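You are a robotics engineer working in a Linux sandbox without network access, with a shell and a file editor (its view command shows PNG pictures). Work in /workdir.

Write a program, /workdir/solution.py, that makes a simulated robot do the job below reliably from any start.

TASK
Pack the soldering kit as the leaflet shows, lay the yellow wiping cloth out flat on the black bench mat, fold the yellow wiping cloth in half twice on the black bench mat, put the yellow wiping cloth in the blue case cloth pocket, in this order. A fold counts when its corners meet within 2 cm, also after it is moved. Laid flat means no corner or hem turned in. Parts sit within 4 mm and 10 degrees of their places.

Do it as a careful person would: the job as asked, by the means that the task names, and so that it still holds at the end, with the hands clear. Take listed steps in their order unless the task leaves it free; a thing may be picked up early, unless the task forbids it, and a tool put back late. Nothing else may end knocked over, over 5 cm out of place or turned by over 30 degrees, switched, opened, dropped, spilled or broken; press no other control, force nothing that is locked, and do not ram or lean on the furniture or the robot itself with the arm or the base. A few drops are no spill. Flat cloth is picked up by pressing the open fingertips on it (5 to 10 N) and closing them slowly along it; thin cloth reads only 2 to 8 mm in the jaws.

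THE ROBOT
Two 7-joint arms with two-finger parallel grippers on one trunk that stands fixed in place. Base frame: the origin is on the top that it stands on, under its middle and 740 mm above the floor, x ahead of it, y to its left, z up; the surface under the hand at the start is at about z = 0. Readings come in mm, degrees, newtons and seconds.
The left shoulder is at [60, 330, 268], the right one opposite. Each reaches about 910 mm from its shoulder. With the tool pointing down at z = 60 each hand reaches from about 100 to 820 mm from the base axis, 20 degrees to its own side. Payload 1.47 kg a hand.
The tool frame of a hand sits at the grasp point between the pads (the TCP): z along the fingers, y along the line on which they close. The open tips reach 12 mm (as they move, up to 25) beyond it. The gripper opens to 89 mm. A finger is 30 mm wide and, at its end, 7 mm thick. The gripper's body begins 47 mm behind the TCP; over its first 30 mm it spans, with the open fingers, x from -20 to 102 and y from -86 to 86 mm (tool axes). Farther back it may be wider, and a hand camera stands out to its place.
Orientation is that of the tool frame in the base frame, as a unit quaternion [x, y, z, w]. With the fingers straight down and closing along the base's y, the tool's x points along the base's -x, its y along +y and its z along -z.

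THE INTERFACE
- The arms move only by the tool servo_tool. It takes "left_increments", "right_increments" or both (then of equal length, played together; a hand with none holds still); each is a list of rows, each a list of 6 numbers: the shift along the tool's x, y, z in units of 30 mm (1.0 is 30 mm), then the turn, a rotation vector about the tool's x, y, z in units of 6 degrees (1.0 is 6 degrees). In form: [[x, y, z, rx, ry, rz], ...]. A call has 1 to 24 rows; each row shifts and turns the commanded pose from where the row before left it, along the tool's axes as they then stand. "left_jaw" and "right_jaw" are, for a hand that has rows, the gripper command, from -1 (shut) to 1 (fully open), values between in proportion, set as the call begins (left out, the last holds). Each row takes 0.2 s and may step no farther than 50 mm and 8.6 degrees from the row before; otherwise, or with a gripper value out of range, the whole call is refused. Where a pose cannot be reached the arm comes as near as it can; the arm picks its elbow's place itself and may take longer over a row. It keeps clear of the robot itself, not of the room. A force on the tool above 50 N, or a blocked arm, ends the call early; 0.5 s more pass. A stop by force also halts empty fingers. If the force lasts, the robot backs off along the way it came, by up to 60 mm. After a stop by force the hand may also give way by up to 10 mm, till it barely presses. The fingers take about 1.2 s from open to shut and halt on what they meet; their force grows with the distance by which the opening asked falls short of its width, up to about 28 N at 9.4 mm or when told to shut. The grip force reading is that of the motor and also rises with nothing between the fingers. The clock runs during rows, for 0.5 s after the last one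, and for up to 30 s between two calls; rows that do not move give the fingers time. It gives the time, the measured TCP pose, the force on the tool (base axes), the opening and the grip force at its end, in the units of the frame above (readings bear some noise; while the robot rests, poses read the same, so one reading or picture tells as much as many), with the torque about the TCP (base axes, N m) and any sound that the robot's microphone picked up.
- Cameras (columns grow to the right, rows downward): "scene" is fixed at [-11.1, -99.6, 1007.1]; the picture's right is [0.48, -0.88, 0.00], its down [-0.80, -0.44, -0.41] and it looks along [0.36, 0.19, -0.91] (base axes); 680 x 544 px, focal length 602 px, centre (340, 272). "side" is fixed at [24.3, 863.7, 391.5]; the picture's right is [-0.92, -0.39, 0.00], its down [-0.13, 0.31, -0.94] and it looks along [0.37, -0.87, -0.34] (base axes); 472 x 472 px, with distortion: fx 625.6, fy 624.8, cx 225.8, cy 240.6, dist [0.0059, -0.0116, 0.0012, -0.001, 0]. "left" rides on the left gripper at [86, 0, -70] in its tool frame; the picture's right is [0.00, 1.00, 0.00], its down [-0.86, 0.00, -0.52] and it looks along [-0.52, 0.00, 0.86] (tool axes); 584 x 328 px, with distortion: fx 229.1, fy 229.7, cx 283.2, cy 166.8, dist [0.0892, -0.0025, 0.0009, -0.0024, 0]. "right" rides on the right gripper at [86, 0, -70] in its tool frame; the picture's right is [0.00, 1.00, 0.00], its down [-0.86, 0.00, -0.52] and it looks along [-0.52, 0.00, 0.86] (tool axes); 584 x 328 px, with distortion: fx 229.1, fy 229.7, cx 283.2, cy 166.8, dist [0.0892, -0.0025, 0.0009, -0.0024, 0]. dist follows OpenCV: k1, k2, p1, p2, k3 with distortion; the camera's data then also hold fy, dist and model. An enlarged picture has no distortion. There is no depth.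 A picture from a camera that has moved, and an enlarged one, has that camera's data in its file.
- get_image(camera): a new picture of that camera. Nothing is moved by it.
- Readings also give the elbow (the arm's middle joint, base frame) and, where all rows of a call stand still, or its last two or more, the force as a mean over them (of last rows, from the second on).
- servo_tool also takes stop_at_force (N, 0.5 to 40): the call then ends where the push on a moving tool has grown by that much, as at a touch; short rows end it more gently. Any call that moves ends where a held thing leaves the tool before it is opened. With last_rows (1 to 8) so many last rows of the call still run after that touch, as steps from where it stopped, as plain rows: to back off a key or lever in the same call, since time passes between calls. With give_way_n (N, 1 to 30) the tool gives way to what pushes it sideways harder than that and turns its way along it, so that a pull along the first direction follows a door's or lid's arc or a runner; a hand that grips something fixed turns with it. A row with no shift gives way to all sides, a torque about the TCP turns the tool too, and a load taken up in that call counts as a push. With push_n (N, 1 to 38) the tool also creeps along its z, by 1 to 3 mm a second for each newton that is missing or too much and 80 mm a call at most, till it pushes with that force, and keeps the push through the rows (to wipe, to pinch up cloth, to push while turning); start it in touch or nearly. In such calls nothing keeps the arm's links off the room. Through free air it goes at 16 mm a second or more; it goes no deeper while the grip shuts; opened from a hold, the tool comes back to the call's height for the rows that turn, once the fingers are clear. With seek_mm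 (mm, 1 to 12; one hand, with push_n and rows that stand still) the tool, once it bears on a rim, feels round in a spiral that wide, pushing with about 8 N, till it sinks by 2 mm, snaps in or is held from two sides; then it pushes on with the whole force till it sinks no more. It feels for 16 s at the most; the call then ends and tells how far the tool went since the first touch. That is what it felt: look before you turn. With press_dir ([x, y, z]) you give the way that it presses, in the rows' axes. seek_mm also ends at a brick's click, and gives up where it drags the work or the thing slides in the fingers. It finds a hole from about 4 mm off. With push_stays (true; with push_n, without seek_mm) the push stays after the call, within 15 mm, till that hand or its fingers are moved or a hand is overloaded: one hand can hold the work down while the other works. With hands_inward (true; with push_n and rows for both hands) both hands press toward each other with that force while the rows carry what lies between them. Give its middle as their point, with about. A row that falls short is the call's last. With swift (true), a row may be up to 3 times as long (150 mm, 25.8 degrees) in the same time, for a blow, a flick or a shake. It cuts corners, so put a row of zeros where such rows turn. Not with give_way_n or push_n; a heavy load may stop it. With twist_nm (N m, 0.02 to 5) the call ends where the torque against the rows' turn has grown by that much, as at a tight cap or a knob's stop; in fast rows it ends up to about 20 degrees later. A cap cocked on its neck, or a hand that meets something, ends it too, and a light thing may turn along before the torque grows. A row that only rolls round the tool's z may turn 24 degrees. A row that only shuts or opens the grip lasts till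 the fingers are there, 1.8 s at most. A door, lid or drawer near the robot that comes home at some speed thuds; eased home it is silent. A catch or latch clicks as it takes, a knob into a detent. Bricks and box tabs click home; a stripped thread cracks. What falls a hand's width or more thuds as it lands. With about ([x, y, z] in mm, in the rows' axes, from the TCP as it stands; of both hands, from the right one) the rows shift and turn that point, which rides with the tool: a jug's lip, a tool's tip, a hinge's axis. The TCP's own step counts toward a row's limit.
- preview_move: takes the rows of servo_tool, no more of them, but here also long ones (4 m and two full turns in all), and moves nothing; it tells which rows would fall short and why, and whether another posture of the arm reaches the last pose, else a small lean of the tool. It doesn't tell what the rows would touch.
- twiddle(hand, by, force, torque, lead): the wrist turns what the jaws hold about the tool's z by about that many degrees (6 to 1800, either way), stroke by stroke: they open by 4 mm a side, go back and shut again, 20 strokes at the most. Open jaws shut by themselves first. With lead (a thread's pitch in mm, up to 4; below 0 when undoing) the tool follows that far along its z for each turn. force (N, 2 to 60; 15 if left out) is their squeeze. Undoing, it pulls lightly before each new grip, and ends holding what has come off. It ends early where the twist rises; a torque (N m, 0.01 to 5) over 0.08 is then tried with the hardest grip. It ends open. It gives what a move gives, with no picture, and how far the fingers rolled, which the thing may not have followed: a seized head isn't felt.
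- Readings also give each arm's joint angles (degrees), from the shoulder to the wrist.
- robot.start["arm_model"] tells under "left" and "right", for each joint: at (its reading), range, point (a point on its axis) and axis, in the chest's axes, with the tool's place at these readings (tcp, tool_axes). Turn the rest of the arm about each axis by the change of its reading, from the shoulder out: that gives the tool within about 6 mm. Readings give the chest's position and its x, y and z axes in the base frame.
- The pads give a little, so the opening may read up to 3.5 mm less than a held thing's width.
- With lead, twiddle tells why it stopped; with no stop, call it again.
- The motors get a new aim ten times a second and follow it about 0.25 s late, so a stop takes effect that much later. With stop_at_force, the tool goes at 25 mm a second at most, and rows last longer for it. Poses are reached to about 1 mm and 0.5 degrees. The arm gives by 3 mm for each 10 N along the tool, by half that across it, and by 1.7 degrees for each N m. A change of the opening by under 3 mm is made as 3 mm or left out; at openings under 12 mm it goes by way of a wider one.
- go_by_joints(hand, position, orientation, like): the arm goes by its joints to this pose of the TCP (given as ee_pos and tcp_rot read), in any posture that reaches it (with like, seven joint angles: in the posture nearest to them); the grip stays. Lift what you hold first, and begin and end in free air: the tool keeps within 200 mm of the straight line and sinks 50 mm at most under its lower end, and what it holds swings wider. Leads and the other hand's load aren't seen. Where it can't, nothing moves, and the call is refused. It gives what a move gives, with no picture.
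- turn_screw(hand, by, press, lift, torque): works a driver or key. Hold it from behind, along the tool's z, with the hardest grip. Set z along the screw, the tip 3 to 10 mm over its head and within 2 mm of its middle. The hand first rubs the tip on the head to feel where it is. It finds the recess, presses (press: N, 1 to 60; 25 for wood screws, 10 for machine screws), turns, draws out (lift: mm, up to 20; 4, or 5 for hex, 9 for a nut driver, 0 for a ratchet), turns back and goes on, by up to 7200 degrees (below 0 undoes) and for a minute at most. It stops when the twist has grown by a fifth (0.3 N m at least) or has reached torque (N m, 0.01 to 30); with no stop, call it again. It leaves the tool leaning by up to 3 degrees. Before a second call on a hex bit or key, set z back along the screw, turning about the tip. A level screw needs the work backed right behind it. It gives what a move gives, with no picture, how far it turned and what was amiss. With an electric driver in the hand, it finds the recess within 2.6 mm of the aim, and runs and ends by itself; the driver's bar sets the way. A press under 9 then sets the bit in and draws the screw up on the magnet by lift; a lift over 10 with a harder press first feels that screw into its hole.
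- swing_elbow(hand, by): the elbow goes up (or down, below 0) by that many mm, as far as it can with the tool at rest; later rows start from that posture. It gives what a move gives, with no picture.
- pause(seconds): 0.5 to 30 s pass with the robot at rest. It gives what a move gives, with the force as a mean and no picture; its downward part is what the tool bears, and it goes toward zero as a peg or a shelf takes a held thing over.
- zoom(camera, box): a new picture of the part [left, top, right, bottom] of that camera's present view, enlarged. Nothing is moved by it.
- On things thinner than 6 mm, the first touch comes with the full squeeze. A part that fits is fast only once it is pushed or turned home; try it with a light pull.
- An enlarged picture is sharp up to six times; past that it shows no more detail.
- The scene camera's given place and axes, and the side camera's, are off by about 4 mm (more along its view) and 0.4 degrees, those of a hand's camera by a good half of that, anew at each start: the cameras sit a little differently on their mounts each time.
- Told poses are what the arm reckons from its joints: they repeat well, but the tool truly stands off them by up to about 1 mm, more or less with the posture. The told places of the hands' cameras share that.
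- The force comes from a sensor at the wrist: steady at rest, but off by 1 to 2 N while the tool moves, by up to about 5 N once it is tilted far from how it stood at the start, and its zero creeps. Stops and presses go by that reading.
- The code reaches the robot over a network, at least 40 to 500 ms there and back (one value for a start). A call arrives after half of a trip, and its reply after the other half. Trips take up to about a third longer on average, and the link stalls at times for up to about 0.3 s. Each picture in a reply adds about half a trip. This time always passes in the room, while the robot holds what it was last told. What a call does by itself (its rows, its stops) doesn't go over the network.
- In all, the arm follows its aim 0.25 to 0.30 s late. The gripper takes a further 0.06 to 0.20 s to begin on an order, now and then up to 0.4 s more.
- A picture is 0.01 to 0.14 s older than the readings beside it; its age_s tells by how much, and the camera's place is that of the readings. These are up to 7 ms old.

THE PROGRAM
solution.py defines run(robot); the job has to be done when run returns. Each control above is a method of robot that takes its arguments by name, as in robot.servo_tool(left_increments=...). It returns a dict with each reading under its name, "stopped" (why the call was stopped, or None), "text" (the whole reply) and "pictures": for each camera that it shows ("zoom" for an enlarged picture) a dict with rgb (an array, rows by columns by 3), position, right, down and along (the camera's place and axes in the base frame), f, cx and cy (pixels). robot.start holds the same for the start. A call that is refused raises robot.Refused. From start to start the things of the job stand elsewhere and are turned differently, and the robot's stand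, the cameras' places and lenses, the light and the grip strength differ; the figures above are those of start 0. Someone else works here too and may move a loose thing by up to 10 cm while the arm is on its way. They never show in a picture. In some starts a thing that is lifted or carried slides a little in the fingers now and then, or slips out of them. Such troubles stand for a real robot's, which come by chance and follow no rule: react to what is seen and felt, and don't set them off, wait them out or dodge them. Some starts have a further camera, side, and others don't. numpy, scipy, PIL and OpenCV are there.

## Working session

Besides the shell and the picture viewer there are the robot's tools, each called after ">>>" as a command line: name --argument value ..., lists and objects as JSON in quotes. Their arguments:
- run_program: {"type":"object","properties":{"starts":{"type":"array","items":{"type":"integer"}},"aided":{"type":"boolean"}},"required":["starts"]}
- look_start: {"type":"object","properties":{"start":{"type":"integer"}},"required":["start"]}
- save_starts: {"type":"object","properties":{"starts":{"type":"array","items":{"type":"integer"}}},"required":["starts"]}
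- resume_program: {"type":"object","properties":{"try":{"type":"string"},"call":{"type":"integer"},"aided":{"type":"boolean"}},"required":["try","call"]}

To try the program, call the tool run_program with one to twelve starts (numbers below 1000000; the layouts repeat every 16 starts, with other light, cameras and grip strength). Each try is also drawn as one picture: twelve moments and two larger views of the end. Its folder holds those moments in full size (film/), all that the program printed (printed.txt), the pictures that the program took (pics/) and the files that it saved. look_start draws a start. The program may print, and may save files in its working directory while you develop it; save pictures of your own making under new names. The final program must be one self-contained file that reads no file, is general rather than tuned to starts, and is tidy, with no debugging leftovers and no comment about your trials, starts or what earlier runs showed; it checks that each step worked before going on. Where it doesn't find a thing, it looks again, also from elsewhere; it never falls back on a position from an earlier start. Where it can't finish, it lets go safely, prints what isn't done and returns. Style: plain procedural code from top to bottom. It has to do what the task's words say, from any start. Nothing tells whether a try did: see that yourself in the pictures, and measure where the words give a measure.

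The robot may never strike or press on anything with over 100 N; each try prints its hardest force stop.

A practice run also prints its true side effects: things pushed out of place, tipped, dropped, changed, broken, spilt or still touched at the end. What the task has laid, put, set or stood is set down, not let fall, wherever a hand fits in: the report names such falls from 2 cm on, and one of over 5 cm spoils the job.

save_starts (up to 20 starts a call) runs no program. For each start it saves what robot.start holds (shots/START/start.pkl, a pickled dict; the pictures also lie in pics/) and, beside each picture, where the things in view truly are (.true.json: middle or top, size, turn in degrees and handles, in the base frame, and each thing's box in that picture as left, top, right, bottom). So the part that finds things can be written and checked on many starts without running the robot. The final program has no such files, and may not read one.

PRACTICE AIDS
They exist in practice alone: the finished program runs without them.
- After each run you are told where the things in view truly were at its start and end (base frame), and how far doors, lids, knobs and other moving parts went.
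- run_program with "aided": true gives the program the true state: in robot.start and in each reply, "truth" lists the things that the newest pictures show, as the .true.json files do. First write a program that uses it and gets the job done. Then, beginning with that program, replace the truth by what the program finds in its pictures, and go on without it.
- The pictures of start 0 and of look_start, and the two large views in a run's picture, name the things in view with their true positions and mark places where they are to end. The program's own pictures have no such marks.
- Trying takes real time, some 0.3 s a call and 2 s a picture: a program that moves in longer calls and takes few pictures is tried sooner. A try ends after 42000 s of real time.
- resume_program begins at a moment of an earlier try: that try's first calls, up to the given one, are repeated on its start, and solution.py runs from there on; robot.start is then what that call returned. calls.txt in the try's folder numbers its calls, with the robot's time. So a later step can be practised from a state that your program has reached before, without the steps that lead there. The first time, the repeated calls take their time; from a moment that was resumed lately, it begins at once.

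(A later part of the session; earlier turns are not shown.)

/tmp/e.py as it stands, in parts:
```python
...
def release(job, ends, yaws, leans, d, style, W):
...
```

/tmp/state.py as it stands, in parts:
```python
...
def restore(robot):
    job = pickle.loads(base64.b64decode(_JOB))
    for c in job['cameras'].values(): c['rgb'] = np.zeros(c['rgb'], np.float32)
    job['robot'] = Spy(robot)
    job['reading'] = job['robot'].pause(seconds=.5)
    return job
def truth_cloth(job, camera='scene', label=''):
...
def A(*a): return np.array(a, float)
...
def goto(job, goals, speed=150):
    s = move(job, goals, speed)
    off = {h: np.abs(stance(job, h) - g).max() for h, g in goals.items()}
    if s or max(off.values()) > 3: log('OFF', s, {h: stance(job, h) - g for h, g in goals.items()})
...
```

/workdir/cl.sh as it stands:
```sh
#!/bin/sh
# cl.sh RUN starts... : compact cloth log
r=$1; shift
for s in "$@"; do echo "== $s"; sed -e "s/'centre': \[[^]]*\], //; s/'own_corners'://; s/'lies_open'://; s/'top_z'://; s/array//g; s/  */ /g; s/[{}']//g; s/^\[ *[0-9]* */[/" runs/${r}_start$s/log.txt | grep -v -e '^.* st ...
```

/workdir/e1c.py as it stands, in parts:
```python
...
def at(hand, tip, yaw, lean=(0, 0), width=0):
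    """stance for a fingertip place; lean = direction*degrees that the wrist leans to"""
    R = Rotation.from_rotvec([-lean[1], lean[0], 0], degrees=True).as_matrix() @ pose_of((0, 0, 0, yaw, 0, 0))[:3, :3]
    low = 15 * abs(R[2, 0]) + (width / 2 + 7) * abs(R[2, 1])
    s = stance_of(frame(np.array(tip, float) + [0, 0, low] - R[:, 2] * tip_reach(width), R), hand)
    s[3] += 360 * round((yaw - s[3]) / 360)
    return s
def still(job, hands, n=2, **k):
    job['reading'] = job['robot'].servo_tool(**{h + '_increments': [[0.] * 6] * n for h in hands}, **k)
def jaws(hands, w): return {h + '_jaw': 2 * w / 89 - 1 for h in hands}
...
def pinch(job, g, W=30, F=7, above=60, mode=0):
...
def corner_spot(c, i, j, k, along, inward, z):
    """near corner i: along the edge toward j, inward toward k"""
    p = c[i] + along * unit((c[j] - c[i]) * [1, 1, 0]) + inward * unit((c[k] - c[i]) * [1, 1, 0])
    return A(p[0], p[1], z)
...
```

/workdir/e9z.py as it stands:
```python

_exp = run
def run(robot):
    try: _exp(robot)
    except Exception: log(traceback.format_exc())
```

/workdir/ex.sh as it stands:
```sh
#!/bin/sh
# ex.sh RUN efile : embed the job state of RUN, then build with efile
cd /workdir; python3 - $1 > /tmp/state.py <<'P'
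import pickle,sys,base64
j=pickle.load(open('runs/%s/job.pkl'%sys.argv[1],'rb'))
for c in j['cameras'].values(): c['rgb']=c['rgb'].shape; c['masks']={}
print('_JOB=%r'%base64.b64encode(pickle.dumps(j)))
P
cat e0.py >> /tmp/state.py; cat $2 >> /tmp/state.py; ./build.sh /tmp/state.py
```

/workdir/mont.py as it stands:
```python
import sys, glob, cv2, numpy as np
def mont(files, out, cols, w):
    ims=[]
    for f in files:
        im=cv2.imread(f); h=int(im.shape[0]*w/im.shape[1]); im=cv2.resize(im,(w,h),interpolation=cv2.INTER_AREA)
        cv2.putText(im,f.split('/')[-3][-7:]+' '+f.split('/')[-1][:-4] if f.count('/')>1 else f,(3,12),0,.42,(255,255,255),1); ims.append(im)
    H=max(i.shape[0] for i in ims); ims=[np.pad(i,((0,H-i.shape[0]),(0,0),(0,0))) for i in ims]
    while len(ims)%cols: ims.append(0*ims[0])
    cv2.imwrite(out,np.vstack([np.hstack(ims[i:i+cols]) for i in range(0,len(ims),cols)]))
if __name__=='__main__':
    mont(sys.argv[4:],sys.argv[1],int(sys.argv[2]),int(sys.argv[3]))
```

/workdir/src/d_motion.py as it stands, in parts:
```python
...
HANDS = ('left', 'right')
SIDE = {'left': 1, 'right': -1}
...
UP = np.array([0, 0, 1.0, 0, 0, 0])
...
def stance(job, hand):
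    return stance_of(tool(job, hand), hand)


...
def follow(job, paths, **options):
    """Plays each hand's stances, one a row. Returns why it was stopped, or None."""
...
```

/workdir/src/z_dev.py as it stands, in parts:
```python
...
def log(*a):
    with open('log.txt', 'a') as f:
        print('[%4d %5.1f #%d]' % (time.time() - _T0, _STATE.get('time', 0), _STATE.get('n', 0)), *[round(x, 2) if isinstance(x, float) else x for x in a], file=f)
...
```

```bash
cd /workdir; W=200 ./cl.sh 019 12 | grep -v OFF; python3 mont.py v/m1.png 4 440 $(ls runs/019_start12/pics/*left.png | tail -16)
```

```text
== 12
[389.2 #2] c  24.0, [[197, -149, 3], [175, -315, 1], [448, -363, 1], [444, -26, 4]], 0.79
[389.2 #2] (17, 5)
[402.9 #8] pinch (34, 7, 0) 6.6 [[(2.0, 24.0)]] [(1.5, 24.5)] False
[402.9 #9] up  26.0, [[201, -144, 3], [184, -314, 1], [459, -349, 1], [443, -39, 11]], 0.75
[409.0 #14] released  25.0, [[201, -144, 3], [184, -314, 1], [459, -349, 1], [439, -31, 4]], 0.76
[409.0 #14] (17, 12)
[421.0 #20] pinch (34, 7, 0) 6.0 [[(6.8, 12.1)]] [(2.8, 3.2)] False
[421.0 #21] up  31.0, [[201, -143, 3], [184, -314, 1], [460, -348, 1], [423, -30, 5]], 0.75
[427.2 #26] released  25.0, [[201, -143, 3], [184, -314, 1], [460, -348, 1], [428, -30, 3]], 0.76
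[427.2 #26] (25, 5)
[439.9 #32] pinch (34, 7, 0) 5.9 [[(2.8, 10.5)]] [(2.5, 10.3)] False
[439.9 #33] up  31.0, [[201, -143, 3], [185, -315, 1], [462, -345, 1], [426, -31, 10]], 0.74
[446.0 #38] released  28.0, [[201, -143, 3], [185, -315, 1], [462, -345, 1], [433, -32, 4]], 0.75
[446.0 #38] (17, 6)
[454.7 #44] pinch (40, 7, 0) 1.9 [[(2.5, 23.5)]] [(2.5, 23.2)] False
[454.7 #45] up  39.0, [[204, -139, 3], [188, -314, 1], [465, -341, 1], [425, -41, 18]], 0.72
[460.8 #50] released  32.0, [[204, -139, 3], [188, -314, 1], [464, -341, 1], [423, -32, 5]], 0.73
[460.8 #50] (17, 8)
[469.1 #56] pinch (34, 5, 0) 1.8 [[(2.5, 24.4)]] [(2.5, 23.7)] False
[469.1 #57] up  42.0, [[205, -139, 3], [188, -314, 1], [464, -341, 1], [407, -30, 15]], 0.72
[475.2 #62] released  31.0, [[205, -138, 3], [188, -314, 1], [464, -341, 1], [411, -31, 6]], 0.73
[475.2 #62] (17, 8)
[483.7 #68] pinch (34, 10, 0) 1.8 [[(2.8, 24.4)]] [(2.8, 23.9)] False
[483.7 #69] up  42.0, [[210, -134, 3], [189, -312, 1], [465, -342, 1], [387, -35, 16]], 0.72
[489.8 #74] released  31.0, [[211, -133, 3], [189, -312, 1], [465, -342, 1], [398, -32, 3]], 0.73
[489.8 #74] (17, 10)
[501.0 #81] pinch (34, 7, 1) 2.9 [[(5.2, 4.4)], [(4.0, 24.2)]] [(4.0, 23.9)] False
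[501.0 #82] up  29.0, [[216, -123, 3], [190, -313, 1], [468, -337, 1], [386, -39, 6]], 0.72
[507.1 #87] released  28.0, [[217, -123, 3], [191, -313, 1], [468, -335, 1], [406, -39, 3]], 0.74
[507.1 #87] (17, 8)
[517.4 #94] pinch (46, 7, 1) 2.5 [[(7.5, 11.0)], [(4.5, 23.8)]] [(4.0, 24.1)] False
[517.4 #95] up  42.0, [[227, -107, 3], [191, -313, 1], [468, -335, 1], [394, -42, 15]], 0.73
[523.7 #100] released  31.0, [[226, -107, 3], [191, -313, 1], [468, -335, 1], [404, -41, 3]], 0.75
```

View /workdir/v/m1.png

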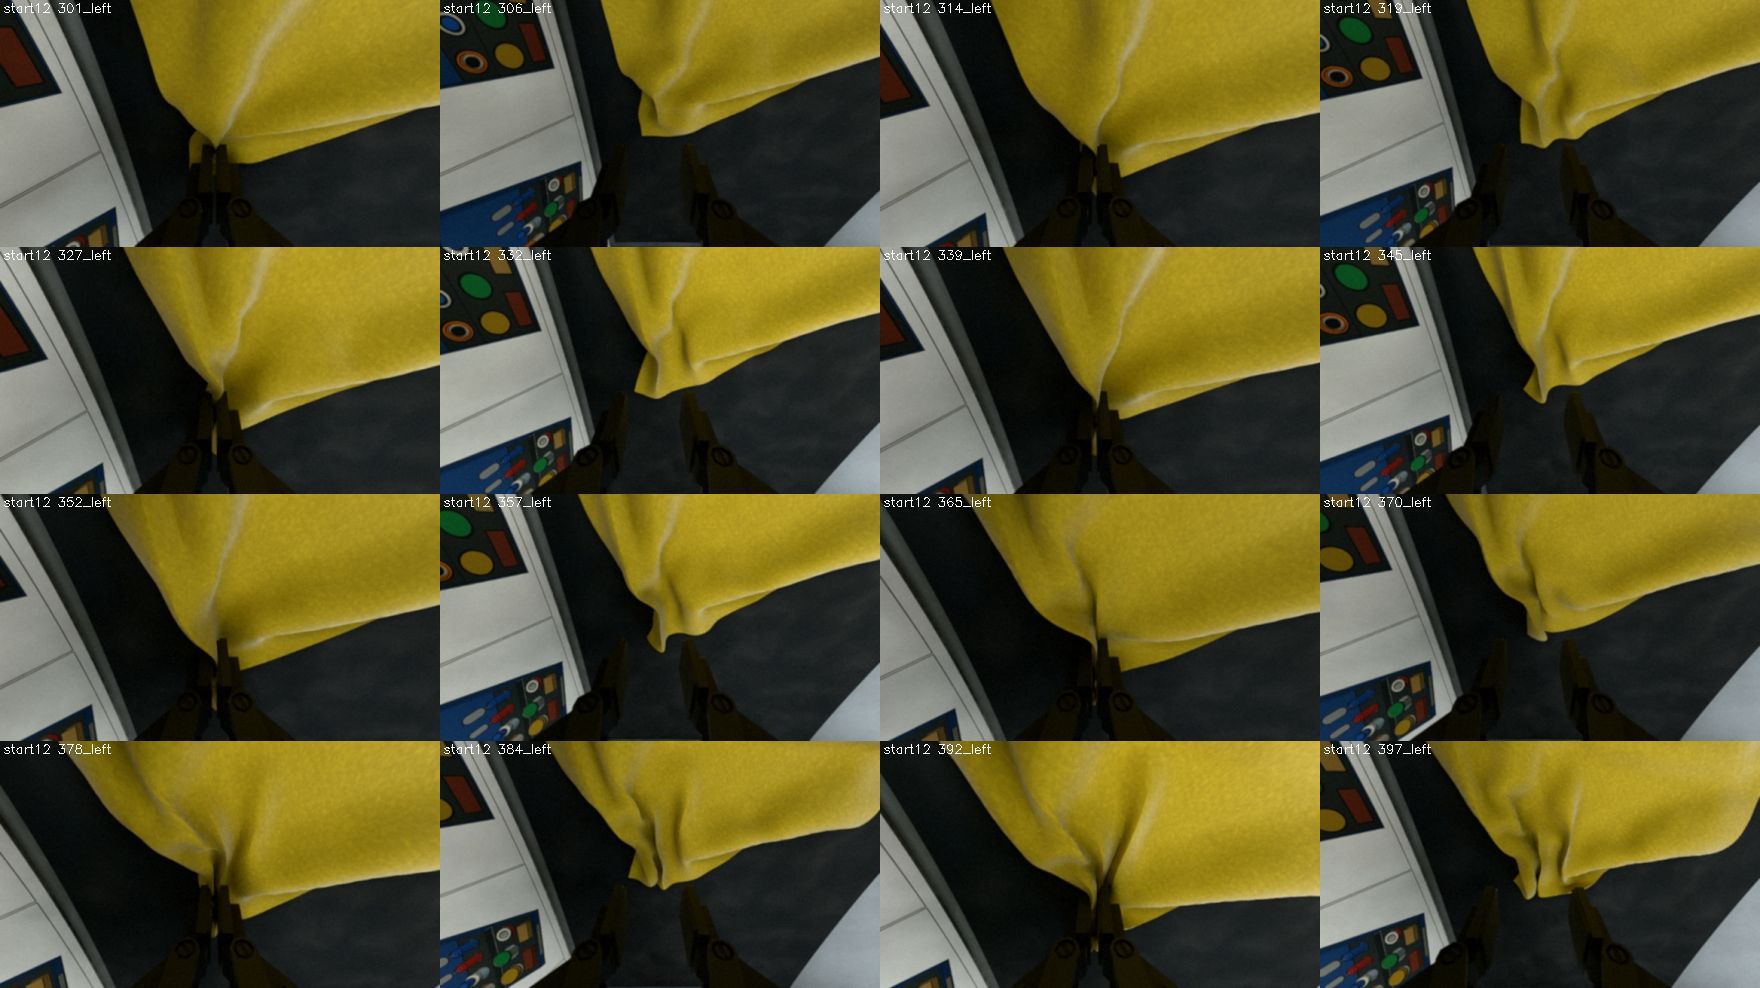

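```bash
cd /workdir
cat > e8.py <<'E'
def run(robot):
    job = restore(robot); robot = job['robot']
    c = truth_cloth(job, 'left', 'c')
    m = job['mat'][:3, 3]
    W = 32
    g = {'right': at('right', corner_spot(c, 2, 3, 1, 17, W / 2 + 6, 4), -90, width=W), 'left': at('left', corner_spot(c, 3, 2, 0, 17, W / 2 + 6, 6), 90, width=W)}
    if pinch(job, g, W, 7, 150, 2): return
    def both(x, z, y=m[1], half=150, lean=0): return {h: at(h, (x, y + SIDE[h] * half, z), 90 * SIDE[h], (lean, 0)) for h in HANDS}
    goto(job, both(400, 110, m[1] - 170))
    goto(job, both(270, 275, m[1] - 100))
    goto(job, both(160, 275, lean=20))
    truth_cloth(job, 'scene', 'hanging')
    follow(job, {h: np.vstack([np.linspace(stance(job, h), both(160, 245, lean=20)[h], 3)[1:], np.linspace(both(160, 245, lean=20)[h], both(385, 25)[h], 17)[1:], np.linspace(both(385, 25)[h], both(415, 9)[h], 4)[1:]]) for h in HANDS})
    truth_cloth(job, 'left', 'laid')
    still(job, HANDS, 2, push_n=4)
    follow(job, {h: np.linspace(stance(job, h), stance(job, h) + A(28, 4 * SIDE[h], 0, 0, 0, 0), 6)[1:] for h in HANDS}, push_n=4, **jaws(HANDS, W + 2))
    log([job['reading'][h + '_force'] for h in HANDS])
    goto(job, {h: stance(job, h) + 120 * UP for h in HANDS})
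    truth_cloth(job, 'left', 'released')
    goto(job, {'left': A(400, 330, 280, 45, 0, 0), 'right': A(400, -380, 280, -45, 0, 0)}, 240)
    c = truth_cloth(job, label='flat')
E
cat e1c.py e8.py e9z.py > /tmp/e8.py; ./ex.sh 011_start12 /tmp/e8.py; python3 mock.py 12; grep -A12 Traceback /tmp/mock/*12/log.txt | head -40
```

```text
12 ok, sim 29
```

>>> resume_program --try "018_start12" --call 252 --aided true

```text
start 12: the program ran to its end; ended at 401 s after 8 calls; force stops 0; side effects: sk cloth is still touched; picture: runs/020_start12/film.png
truly, at the start (base frame, mm): orange gas can middle [455.0, -57.0, 55.0], turned 147.0 degrees; heat gel bottle middle [426.0, 22.0, 40.0], turned 18.0 degrees; red fitting brush middle [281.0, 63.0, 13.0], turned -71.0 degrees; blue fitting brush middle [280.0, 0.0, 13.0], turned -90.0 degrees; small flux tin middle [353.0, -80.0, 18.0], turned 10.0 degrees; green solder reel middle [382.0, 130.0, 23.0], turned -97.0 degrees; red tape spool middle [153.0, -70.0, 14.0], turned 13.0 degrees; brown abrasive block middle [244.0, -71.0, 15.0], turned 41.0 degrees; small olive box middle [214.0, 135.0, 16.0], turned -163.0 degrees; yellow wiping cloth middle [309.0, -221.0, 6.0], its own corners [[175.0, -148.0, 3.0], [168.0, -327.0, 1.0], [441.0, -354.0, 1.0], [446.0, -119.0, 4.0]], 64% lying open; black bench mat top [322.0, 0.0, 2.0], turned 90.0 degrees; blue case cloth pocket top [431.0, 330.0, 4.0], turned 90.0 degrees; yellow pipe tail middle [363.0, -386.0, 49.0], turned 90.0 degrees; blue pipe tail middle [311.0, -386.0, 49.0], turned 90.0 degrees; soldering kit leaflet middle [595.0, -10.0, 133.0], turned -90.0 degrees; red pipe tail middle [259.0, -386.0, 49.0], turned 90.0 degrees
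truly, at the end (base frame, mm): orange gas can middle [314.0, 404.0, 57.0], turned 148.0 degrees; heat gel bottle middle [316.0, 343.0, 42.0], turned 17.0 degrees; red fitting brush middle [315.0, 292.0, 64.0], turned 179.0 degrees; blue fitting brush middle [315.0, 247.0, 64.0], turned 167.0 degrees; small flux tin middle [252.0, 400.0, 20.0], turned 11.0 degrees; green solder reel middle [252.0, 326.0, 25.0], turned -97.0 degrees; red tape spool middle [252.0, 257.0, 16.0], turned 15.0 degrees; brown abrasive block middle [195.0, 379.0, 17.0], turned 90.0 degrees; small olive box middle [196.0, 274.0, 18.0], turned -90.0 degrees; yellow wiping cloth middle [329.0, -205.0, 6.0], its own corners [[197.0, -149.0, 3.0], [191.0, -339.0, 1.0], [427.0, -363.0, 11.0], [445.0, -29.0, 9.0]], 78% lying open; black bench mat top [322.0, 0.0, 2.0], turned 90.0 degrees; blue case cloth pocket top [431.0, 330.0, 4.0], turned 90.0 degrees; yellow pipe tail middle [363.0, -386.0, 49.0], turned 90.0 degrees; white pipe liner middle [363.0, -434.0, 17.0], turned 90.0 degrees; blue pipe tail middle [311.0, -386.0, 49.0], turned 90.0 degrees; white pipe liner middle [311.0, -434.0, 17.0], turned 90.0 degrees
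```

```bash
cd /workdir; W=200 ./cl.sh 020 12; python3 mont.py v/m1.png 2 640 $(ls runs/020_start12/pics/*.png | tail -4)
```

```text
== 12
[389.2 #2] c  24.0, [[197, -149, 3], [175, -315, 1], [448, -363, 1], [444, -26, 4]], 0.79
[400.7 #8] pinch (32, 7, 2) 2.8 [[(2.5, 24.3), (0.0, 19.2)]] [(2.5, 23.9), (0.0, 19.2)] True
```

View /workdir/v/m1.png

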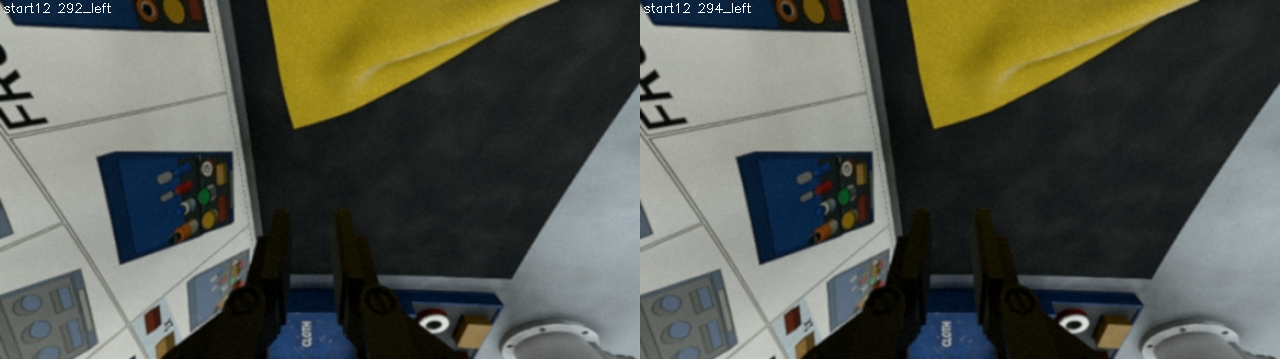

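```bash
cd /workdir && cat > spc.sh <<'E'
#!/bin/sh
# spc.sh RUN 'n|n' : compact replies
grep -E "^#($2) " runs/$1/spy.txt | sed -E 's/(left|right)_(tcp_rot|joint angles|elbow|mean force): \[[^]]*\] \| //g; s/(left|right) joints allow[^|]*\| //g; s/chest.*//; s/servo_tool real [0-9.]* //; s/_increments//g; s/left_/L/g; s/right_/R/g; s/ee_pos: //g; s/time: [0-9.]* . //; s/ft_torque/tq/g; s/grasp_force/gf/g; s/opening/o/g' | cut -c1-420
E
chmod +x spc.sh; ./spc.sh 020_start12 '5|6|7|8'; echo; ./spc.sh 019_start12 '5|6|7|8|18|19'; echo;  ./spc.sh 018_start12 '14|15|16'; grep -l . runs/010_start*/log.txt | head -8 | xargs grep -h -i pinch | cut -c1-200 | head; cat e2.py | head -40
```

```text
#5 sim 395.2 {'right': 8, 'left': 8} L[424.3, -53.1, 30.5] | Lforce: [1.0, 1.3, 0.3] | Ltq: [-0.18, 0.14, 0.0] | Lo: 32.0 | Lgf: 0.1 | R[426.7, -341.6, 28.3] | Rforce: [0.5, -0.1, -0.2] | Rtq: [-0.01, 0.07, 0.01] | Ro: 32.0 | Rgf: 0.0 | 
#6 sim 396.8 {'right': 4, 'left': 4, 'push_n': 7} L[425.1, -52.8, 27.7] | Lforce: [-1.9, 3.8, 8.4] | Ltq: [-0.03, 0.24, -0.01] | Lo: 32.8 | Lgf: 0.6 | R[428.9, -341.1, 26.4] | Rforce: [-1.1, -0.3, 8.0] | Rtq: [-0.04, 0.16, 0.01] | Ro: 32.5 | Rgf: 1.0 | 
#7 sim 399.6 {'right': 2, 'left': 2, 'push_n': 7, 'Rjaw': -1.0, 'Ljaw': -1.0} L[426.1, -54.0, 27.5] | Lforce: [0.4, 1.9, 6.9] | Ltq: [-0.05, 0.15, -0.01] | Lo: 0.0 | Lgf: 19.2 | R[428.8, -340.8, 26.4] | Rforce: [-0.1, -0.6, 7.1] | Rtq: [0.06, 0.06, 0.03] | Ro: 2.5 | Rgf: 24.3 | 
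#8 sim 400.7 {'right': 2, 'left': 2} L[424.3, -52.6, 37.1] | Lforce: [0.9, 1.0, 0.1] | Ltq: [-0.13, 0.12, -0.02] | Lo: 0.0 | Lgf: 19.2 | R[426.8, -341.2, 37.4] | Rforce: [0.4, -0.3, -0.3] | Rtq: [0.04, 0.06, 0.03] | Ro: 2.5 | Rgf: 23.9 | 

#5 sim 393.5 {'left': 1} L[423.9, -53.2, 31.6] | Lforce: [0.9, 1.2, 0.3] | Ltq: [-0.16, 0.13, -0.01] | Lo: 34.0 | Lgf: 0.1 | R[400.9, -379.9, 300.2] | Rforce: [0.3, -0.5, -0.1] | Rtq: [0.06, 0.03, 0.01] | Ro: 48.0 | Rgf: 0.1 | 
#6 sim 395.1 {'left': 4, 'push_n': 7} L[424.4, -52.8, 27.3] | Lforce: [-1.9, 4.2, 8.6] | Ltq: [-0.06, 0.2, 0.02] | Lo: 34.8 | Lgf: 2.0 | R[400.9, -379.9, 300.2] | Rforce: [0.3, -0.5, -0.1] | Rtq: [0.06, 0.03, 0.01] | Ro: 48.0 | Rgf: 0.1 | 
#7 sim 401.7 {'left': 2, 'push_n': 7, 'Ljaw': -1.0} L[426.4, -54.1, 27.7] | Lforce: [1.6, 2.6, 8.3] | Ltq: [-0.1, 0.1, 0.01] | Lo: 2.0 | Lgf: 24.0 | R[400.9, -379.9, 300.2] | Rforce: [0.2, -0.5, -0.2] | Rtq: [0.07, 0.03, 0.02] | Ro: 48.0 | Rgf: 0.1 | 
#8 sim 402.9 {'left': 2} L[423.5, -53.3, 37.5] | Lforce: [1.1, 1.2, 0.3] | Ltq: [-0.17, 0.14, -0.04] | Lo: 1.5 | Lgf: 24.5 | R[400.9, -379.9, 300.2] | Rforce: [0.2, -0.5, -0.2] | Rtq: [0.06, 0.03, 0.01] | Ro: 48.0 | Rgf: 0.0 | 
#18 sim 413.8 {'left': 4, 'push_n': 7} L[413.8, -61.3, 27.5] | Lforce: [-1.4, 3.7, 7.9] | Ltq: [-0.01, 0.25, -0.03] | Lo: 34.5 | Lgf: 0.7 | R[400.9, -379.9, 300.2] | Rforce: [0.2, -0.7, -0.1] | Rtq: [0.07, 0.03, 0.02] | Ro: 48.0 | Rgf: 0.1 | 
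#19 sim 419.8 {'left': 2, 'push_n': 7, 'Ljaw': -1.0} L[414.0, -62.2, 28.3] | Lforce: [-0.8, 1.4, 7.2] | Ltq: [-0.19, 0.19, -0.03] | Lo: 6.8 | Lgf: 12.1 | R[400.9, -379.9, 300.2] | Rforce: [0.2, -0.5, 0.0] | Rtq: [0.06, 0.03, 0.02] | Ro: 48.0 | Rgf: 0.1 | 

#14 sim 395.0 {'right': 4, 'left': 4, 'push_n': 7} L[424.9, -52.3, 27.6] | Lforce: [-2.1, 3.8, 8.5] | Ltq: [-0.01, 0.24, -0.01] | Lo: 34.8 | Lgf: 1.2 | R[428.4, -341.1, 26.2] | Rforce: [-0.1, -0.5, 7.4] | Rtq: [0.02, 0.15, 0.02] | Ro: 34.5 | Rgf: 1.1 | 
#15 sim 397.2 {'right': 2, 'left': 2, 'push_n': 7, 'Rjaw': -0.9101123595505618, 'Ljaw': -0.9101123595505618} L[426.4, -53.8, 27.7] | Lforce: [-0.1, 1.5, 8.1] | Ltq: [-0.1, 0.16, 0.01] | Lo: 3.2 | Lgf: 0.7 | R[427.8, -341.1, 26.3] | Rforce: [0.1, -1.1, 6.8] | Rtq: [-0.04, 0.09, 0.02] | Ro: 4.5 | Rgf: 2.2 | 
#16 sim 401.4 {'right': 2, 'left': 2, 'push_n': 7, 'Rjaw': -1.0, 'Ljaw': -1.0} L[426.7, -53.7, 27.3] | Lforce: [1.7, 0.7, 5.9] | Ltq: [-0.1, 0.11, -0.02] | Lo: 0.0 | Lgf: 19.4 | R[428.5, -341.2, 26.3] | Rforce: [-0.5, -0.2, 7.4] | Rtq: [-0.02, 0.13, 0.01] | Ro: 2.5 | Rgf: 23.6 | 

def cloth_truth(reply):
    for t in reply.get('truth') or []:
        if t['name'] == 'yellow wiping cloth':
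            return {k: v for k, v in t.items() if k not in ('box', 'name', 'corners')}

def shot(job, camera, label, box=None):
    r = job['robot'].get_image(camera=camera) if box is None else job['robot'].zoom(camera=camera, box=box)
    print(label, '#%d' % _STATE['n'], cloth_truth(r))

def run(robot):
    robot = Spy(robot)
    job = begin(robot)
    v = (start_number() // 16) % 8
    # yaw, width, offset from the corner (inward x, inward y), steps
    yaw, width, inx, iny, steps = [(-45, 30, 25, 25, 1), (-45, 45, 30, 30, 4), (0, 30, 20, 25, 1), (0, 50, 20, 15, 1),
                                   (-90, 40, 30, 15, 1), (-135, 40, 30, 30, 1), (0, 60, 25, 40, 5), (-135, 40, 10, 10, 3)][v]
    print('variant', yaw, width, inx, iny, steps)
    hand = 'right'
    move(job, {'left': parking('left')}, 220)
    place = np.array([441 - inx, -354 + iny + 2])
    set_jaws(job, {hand: width})
    low = np.r_[place, tip_reach(width) + 6, yaw, 0, 0]
    move(job, {hand: low + 120 * UP})
    move(job, {hand: low})
    shot(job, hand, 'before')
    zero = [[0.0] * 6]
    job['reading'] = robot.servo_tool(right_increments=zero * 3, push_n=7)
    print('pressed', stance(job, hand), job['reading']['right_force'], opening(job, hand), job['reading']['time'])
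    for w in np.linspace(width, 0, steps + 1)[1:]:
        job['reading'] = robot.servo_tool(right_increments=zero * (8 if steps == 1 else 2), push_n=7, right_jaw=float(2 * w / 89 - 1))
        print('closing', w, stance(job, hand), job['reading']['right_force'], opening(job, hand), job['reading']['right_grasp_force'], job['reading']['time'])
    shot(job, hand, 'pinched')
    here = stance(job, hand)
    print(move(job, {hand: here + [0, 0, 50, 0, 0, 0]}, 80), opening(job, hand))
    shot(job, hand, 'lifted')
    print(move(job, {hand: here + [20, -90, 15, 0, 0, 0]}, 80), opening(job, hand), job['reading']['right_force'])
    shot(job, hand, 'dragged')
    move(job, {hand: here + [20, -90, 3, 0, 0, 0]}, 80)
    set_jaws(job, {hand: width})grep: runs/010_start*/log.txt: No such file or directory
```

```bash
cd /workdir; ls; ls src runs
```

```text
build.sh
cl.sh
col.py
dev.py
e0.py
e1.py
e1c.py
e2.py
e3.py
e4.py
e5.py
e6.py
e7.py
e8.py
e9z.py
ed.py
ex.sh
exp.py
fitcase.py
lib0.py
mock.py
mont.py
pics
rr.py
runs
shots
solution.py
sp.py
spc.sh
src
start0
t1.py
t10.py
t11.py
t2.py
t20.py
t21.py
t3.py
t4.py
t5.py
t6.py
t7.py
t8.py
t9.py
truth.py
v
vis0.py
runs:
002_start12
003_start12
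004_start0
005_start0
006_start0
007_start0
008_start0
008_start16
008_start32
009_start0
009_start1
009_start11
009_start13
009_start15
009_start2
009_start3
009_start4
009_start5
009_start6
009_start7
009_start9
010_start0
010_start112
010_start16
010_start32
010_start48
010_start64
010_start80
010_start96
011_start0
011_start10
011_start11
011_start12
011_start13
011_start14
011_start2
011_start3
011_start5
011_start8
012_start12
013_start12
014_start0
014_start16
014_start32
014_start48
014_start64
014_start80
015_start0
015_start105
015_start122
015_start17
015_start34
015_start52
015_start70
015_start87
016_start0
016_start105
016_start122
016_start17
016_start34
016_start52
016_start70
016_start87
017_start0
017_start105
017_start125
017_start17
017_start34
017_start52
017_start70
017_start87
018_start12
019_start12
020_start12

src:
a_head.py
b_vision.py
c_find.py
d_motion.py
e_look.py
f_pack.py
y_run.py
z_dev.py
```

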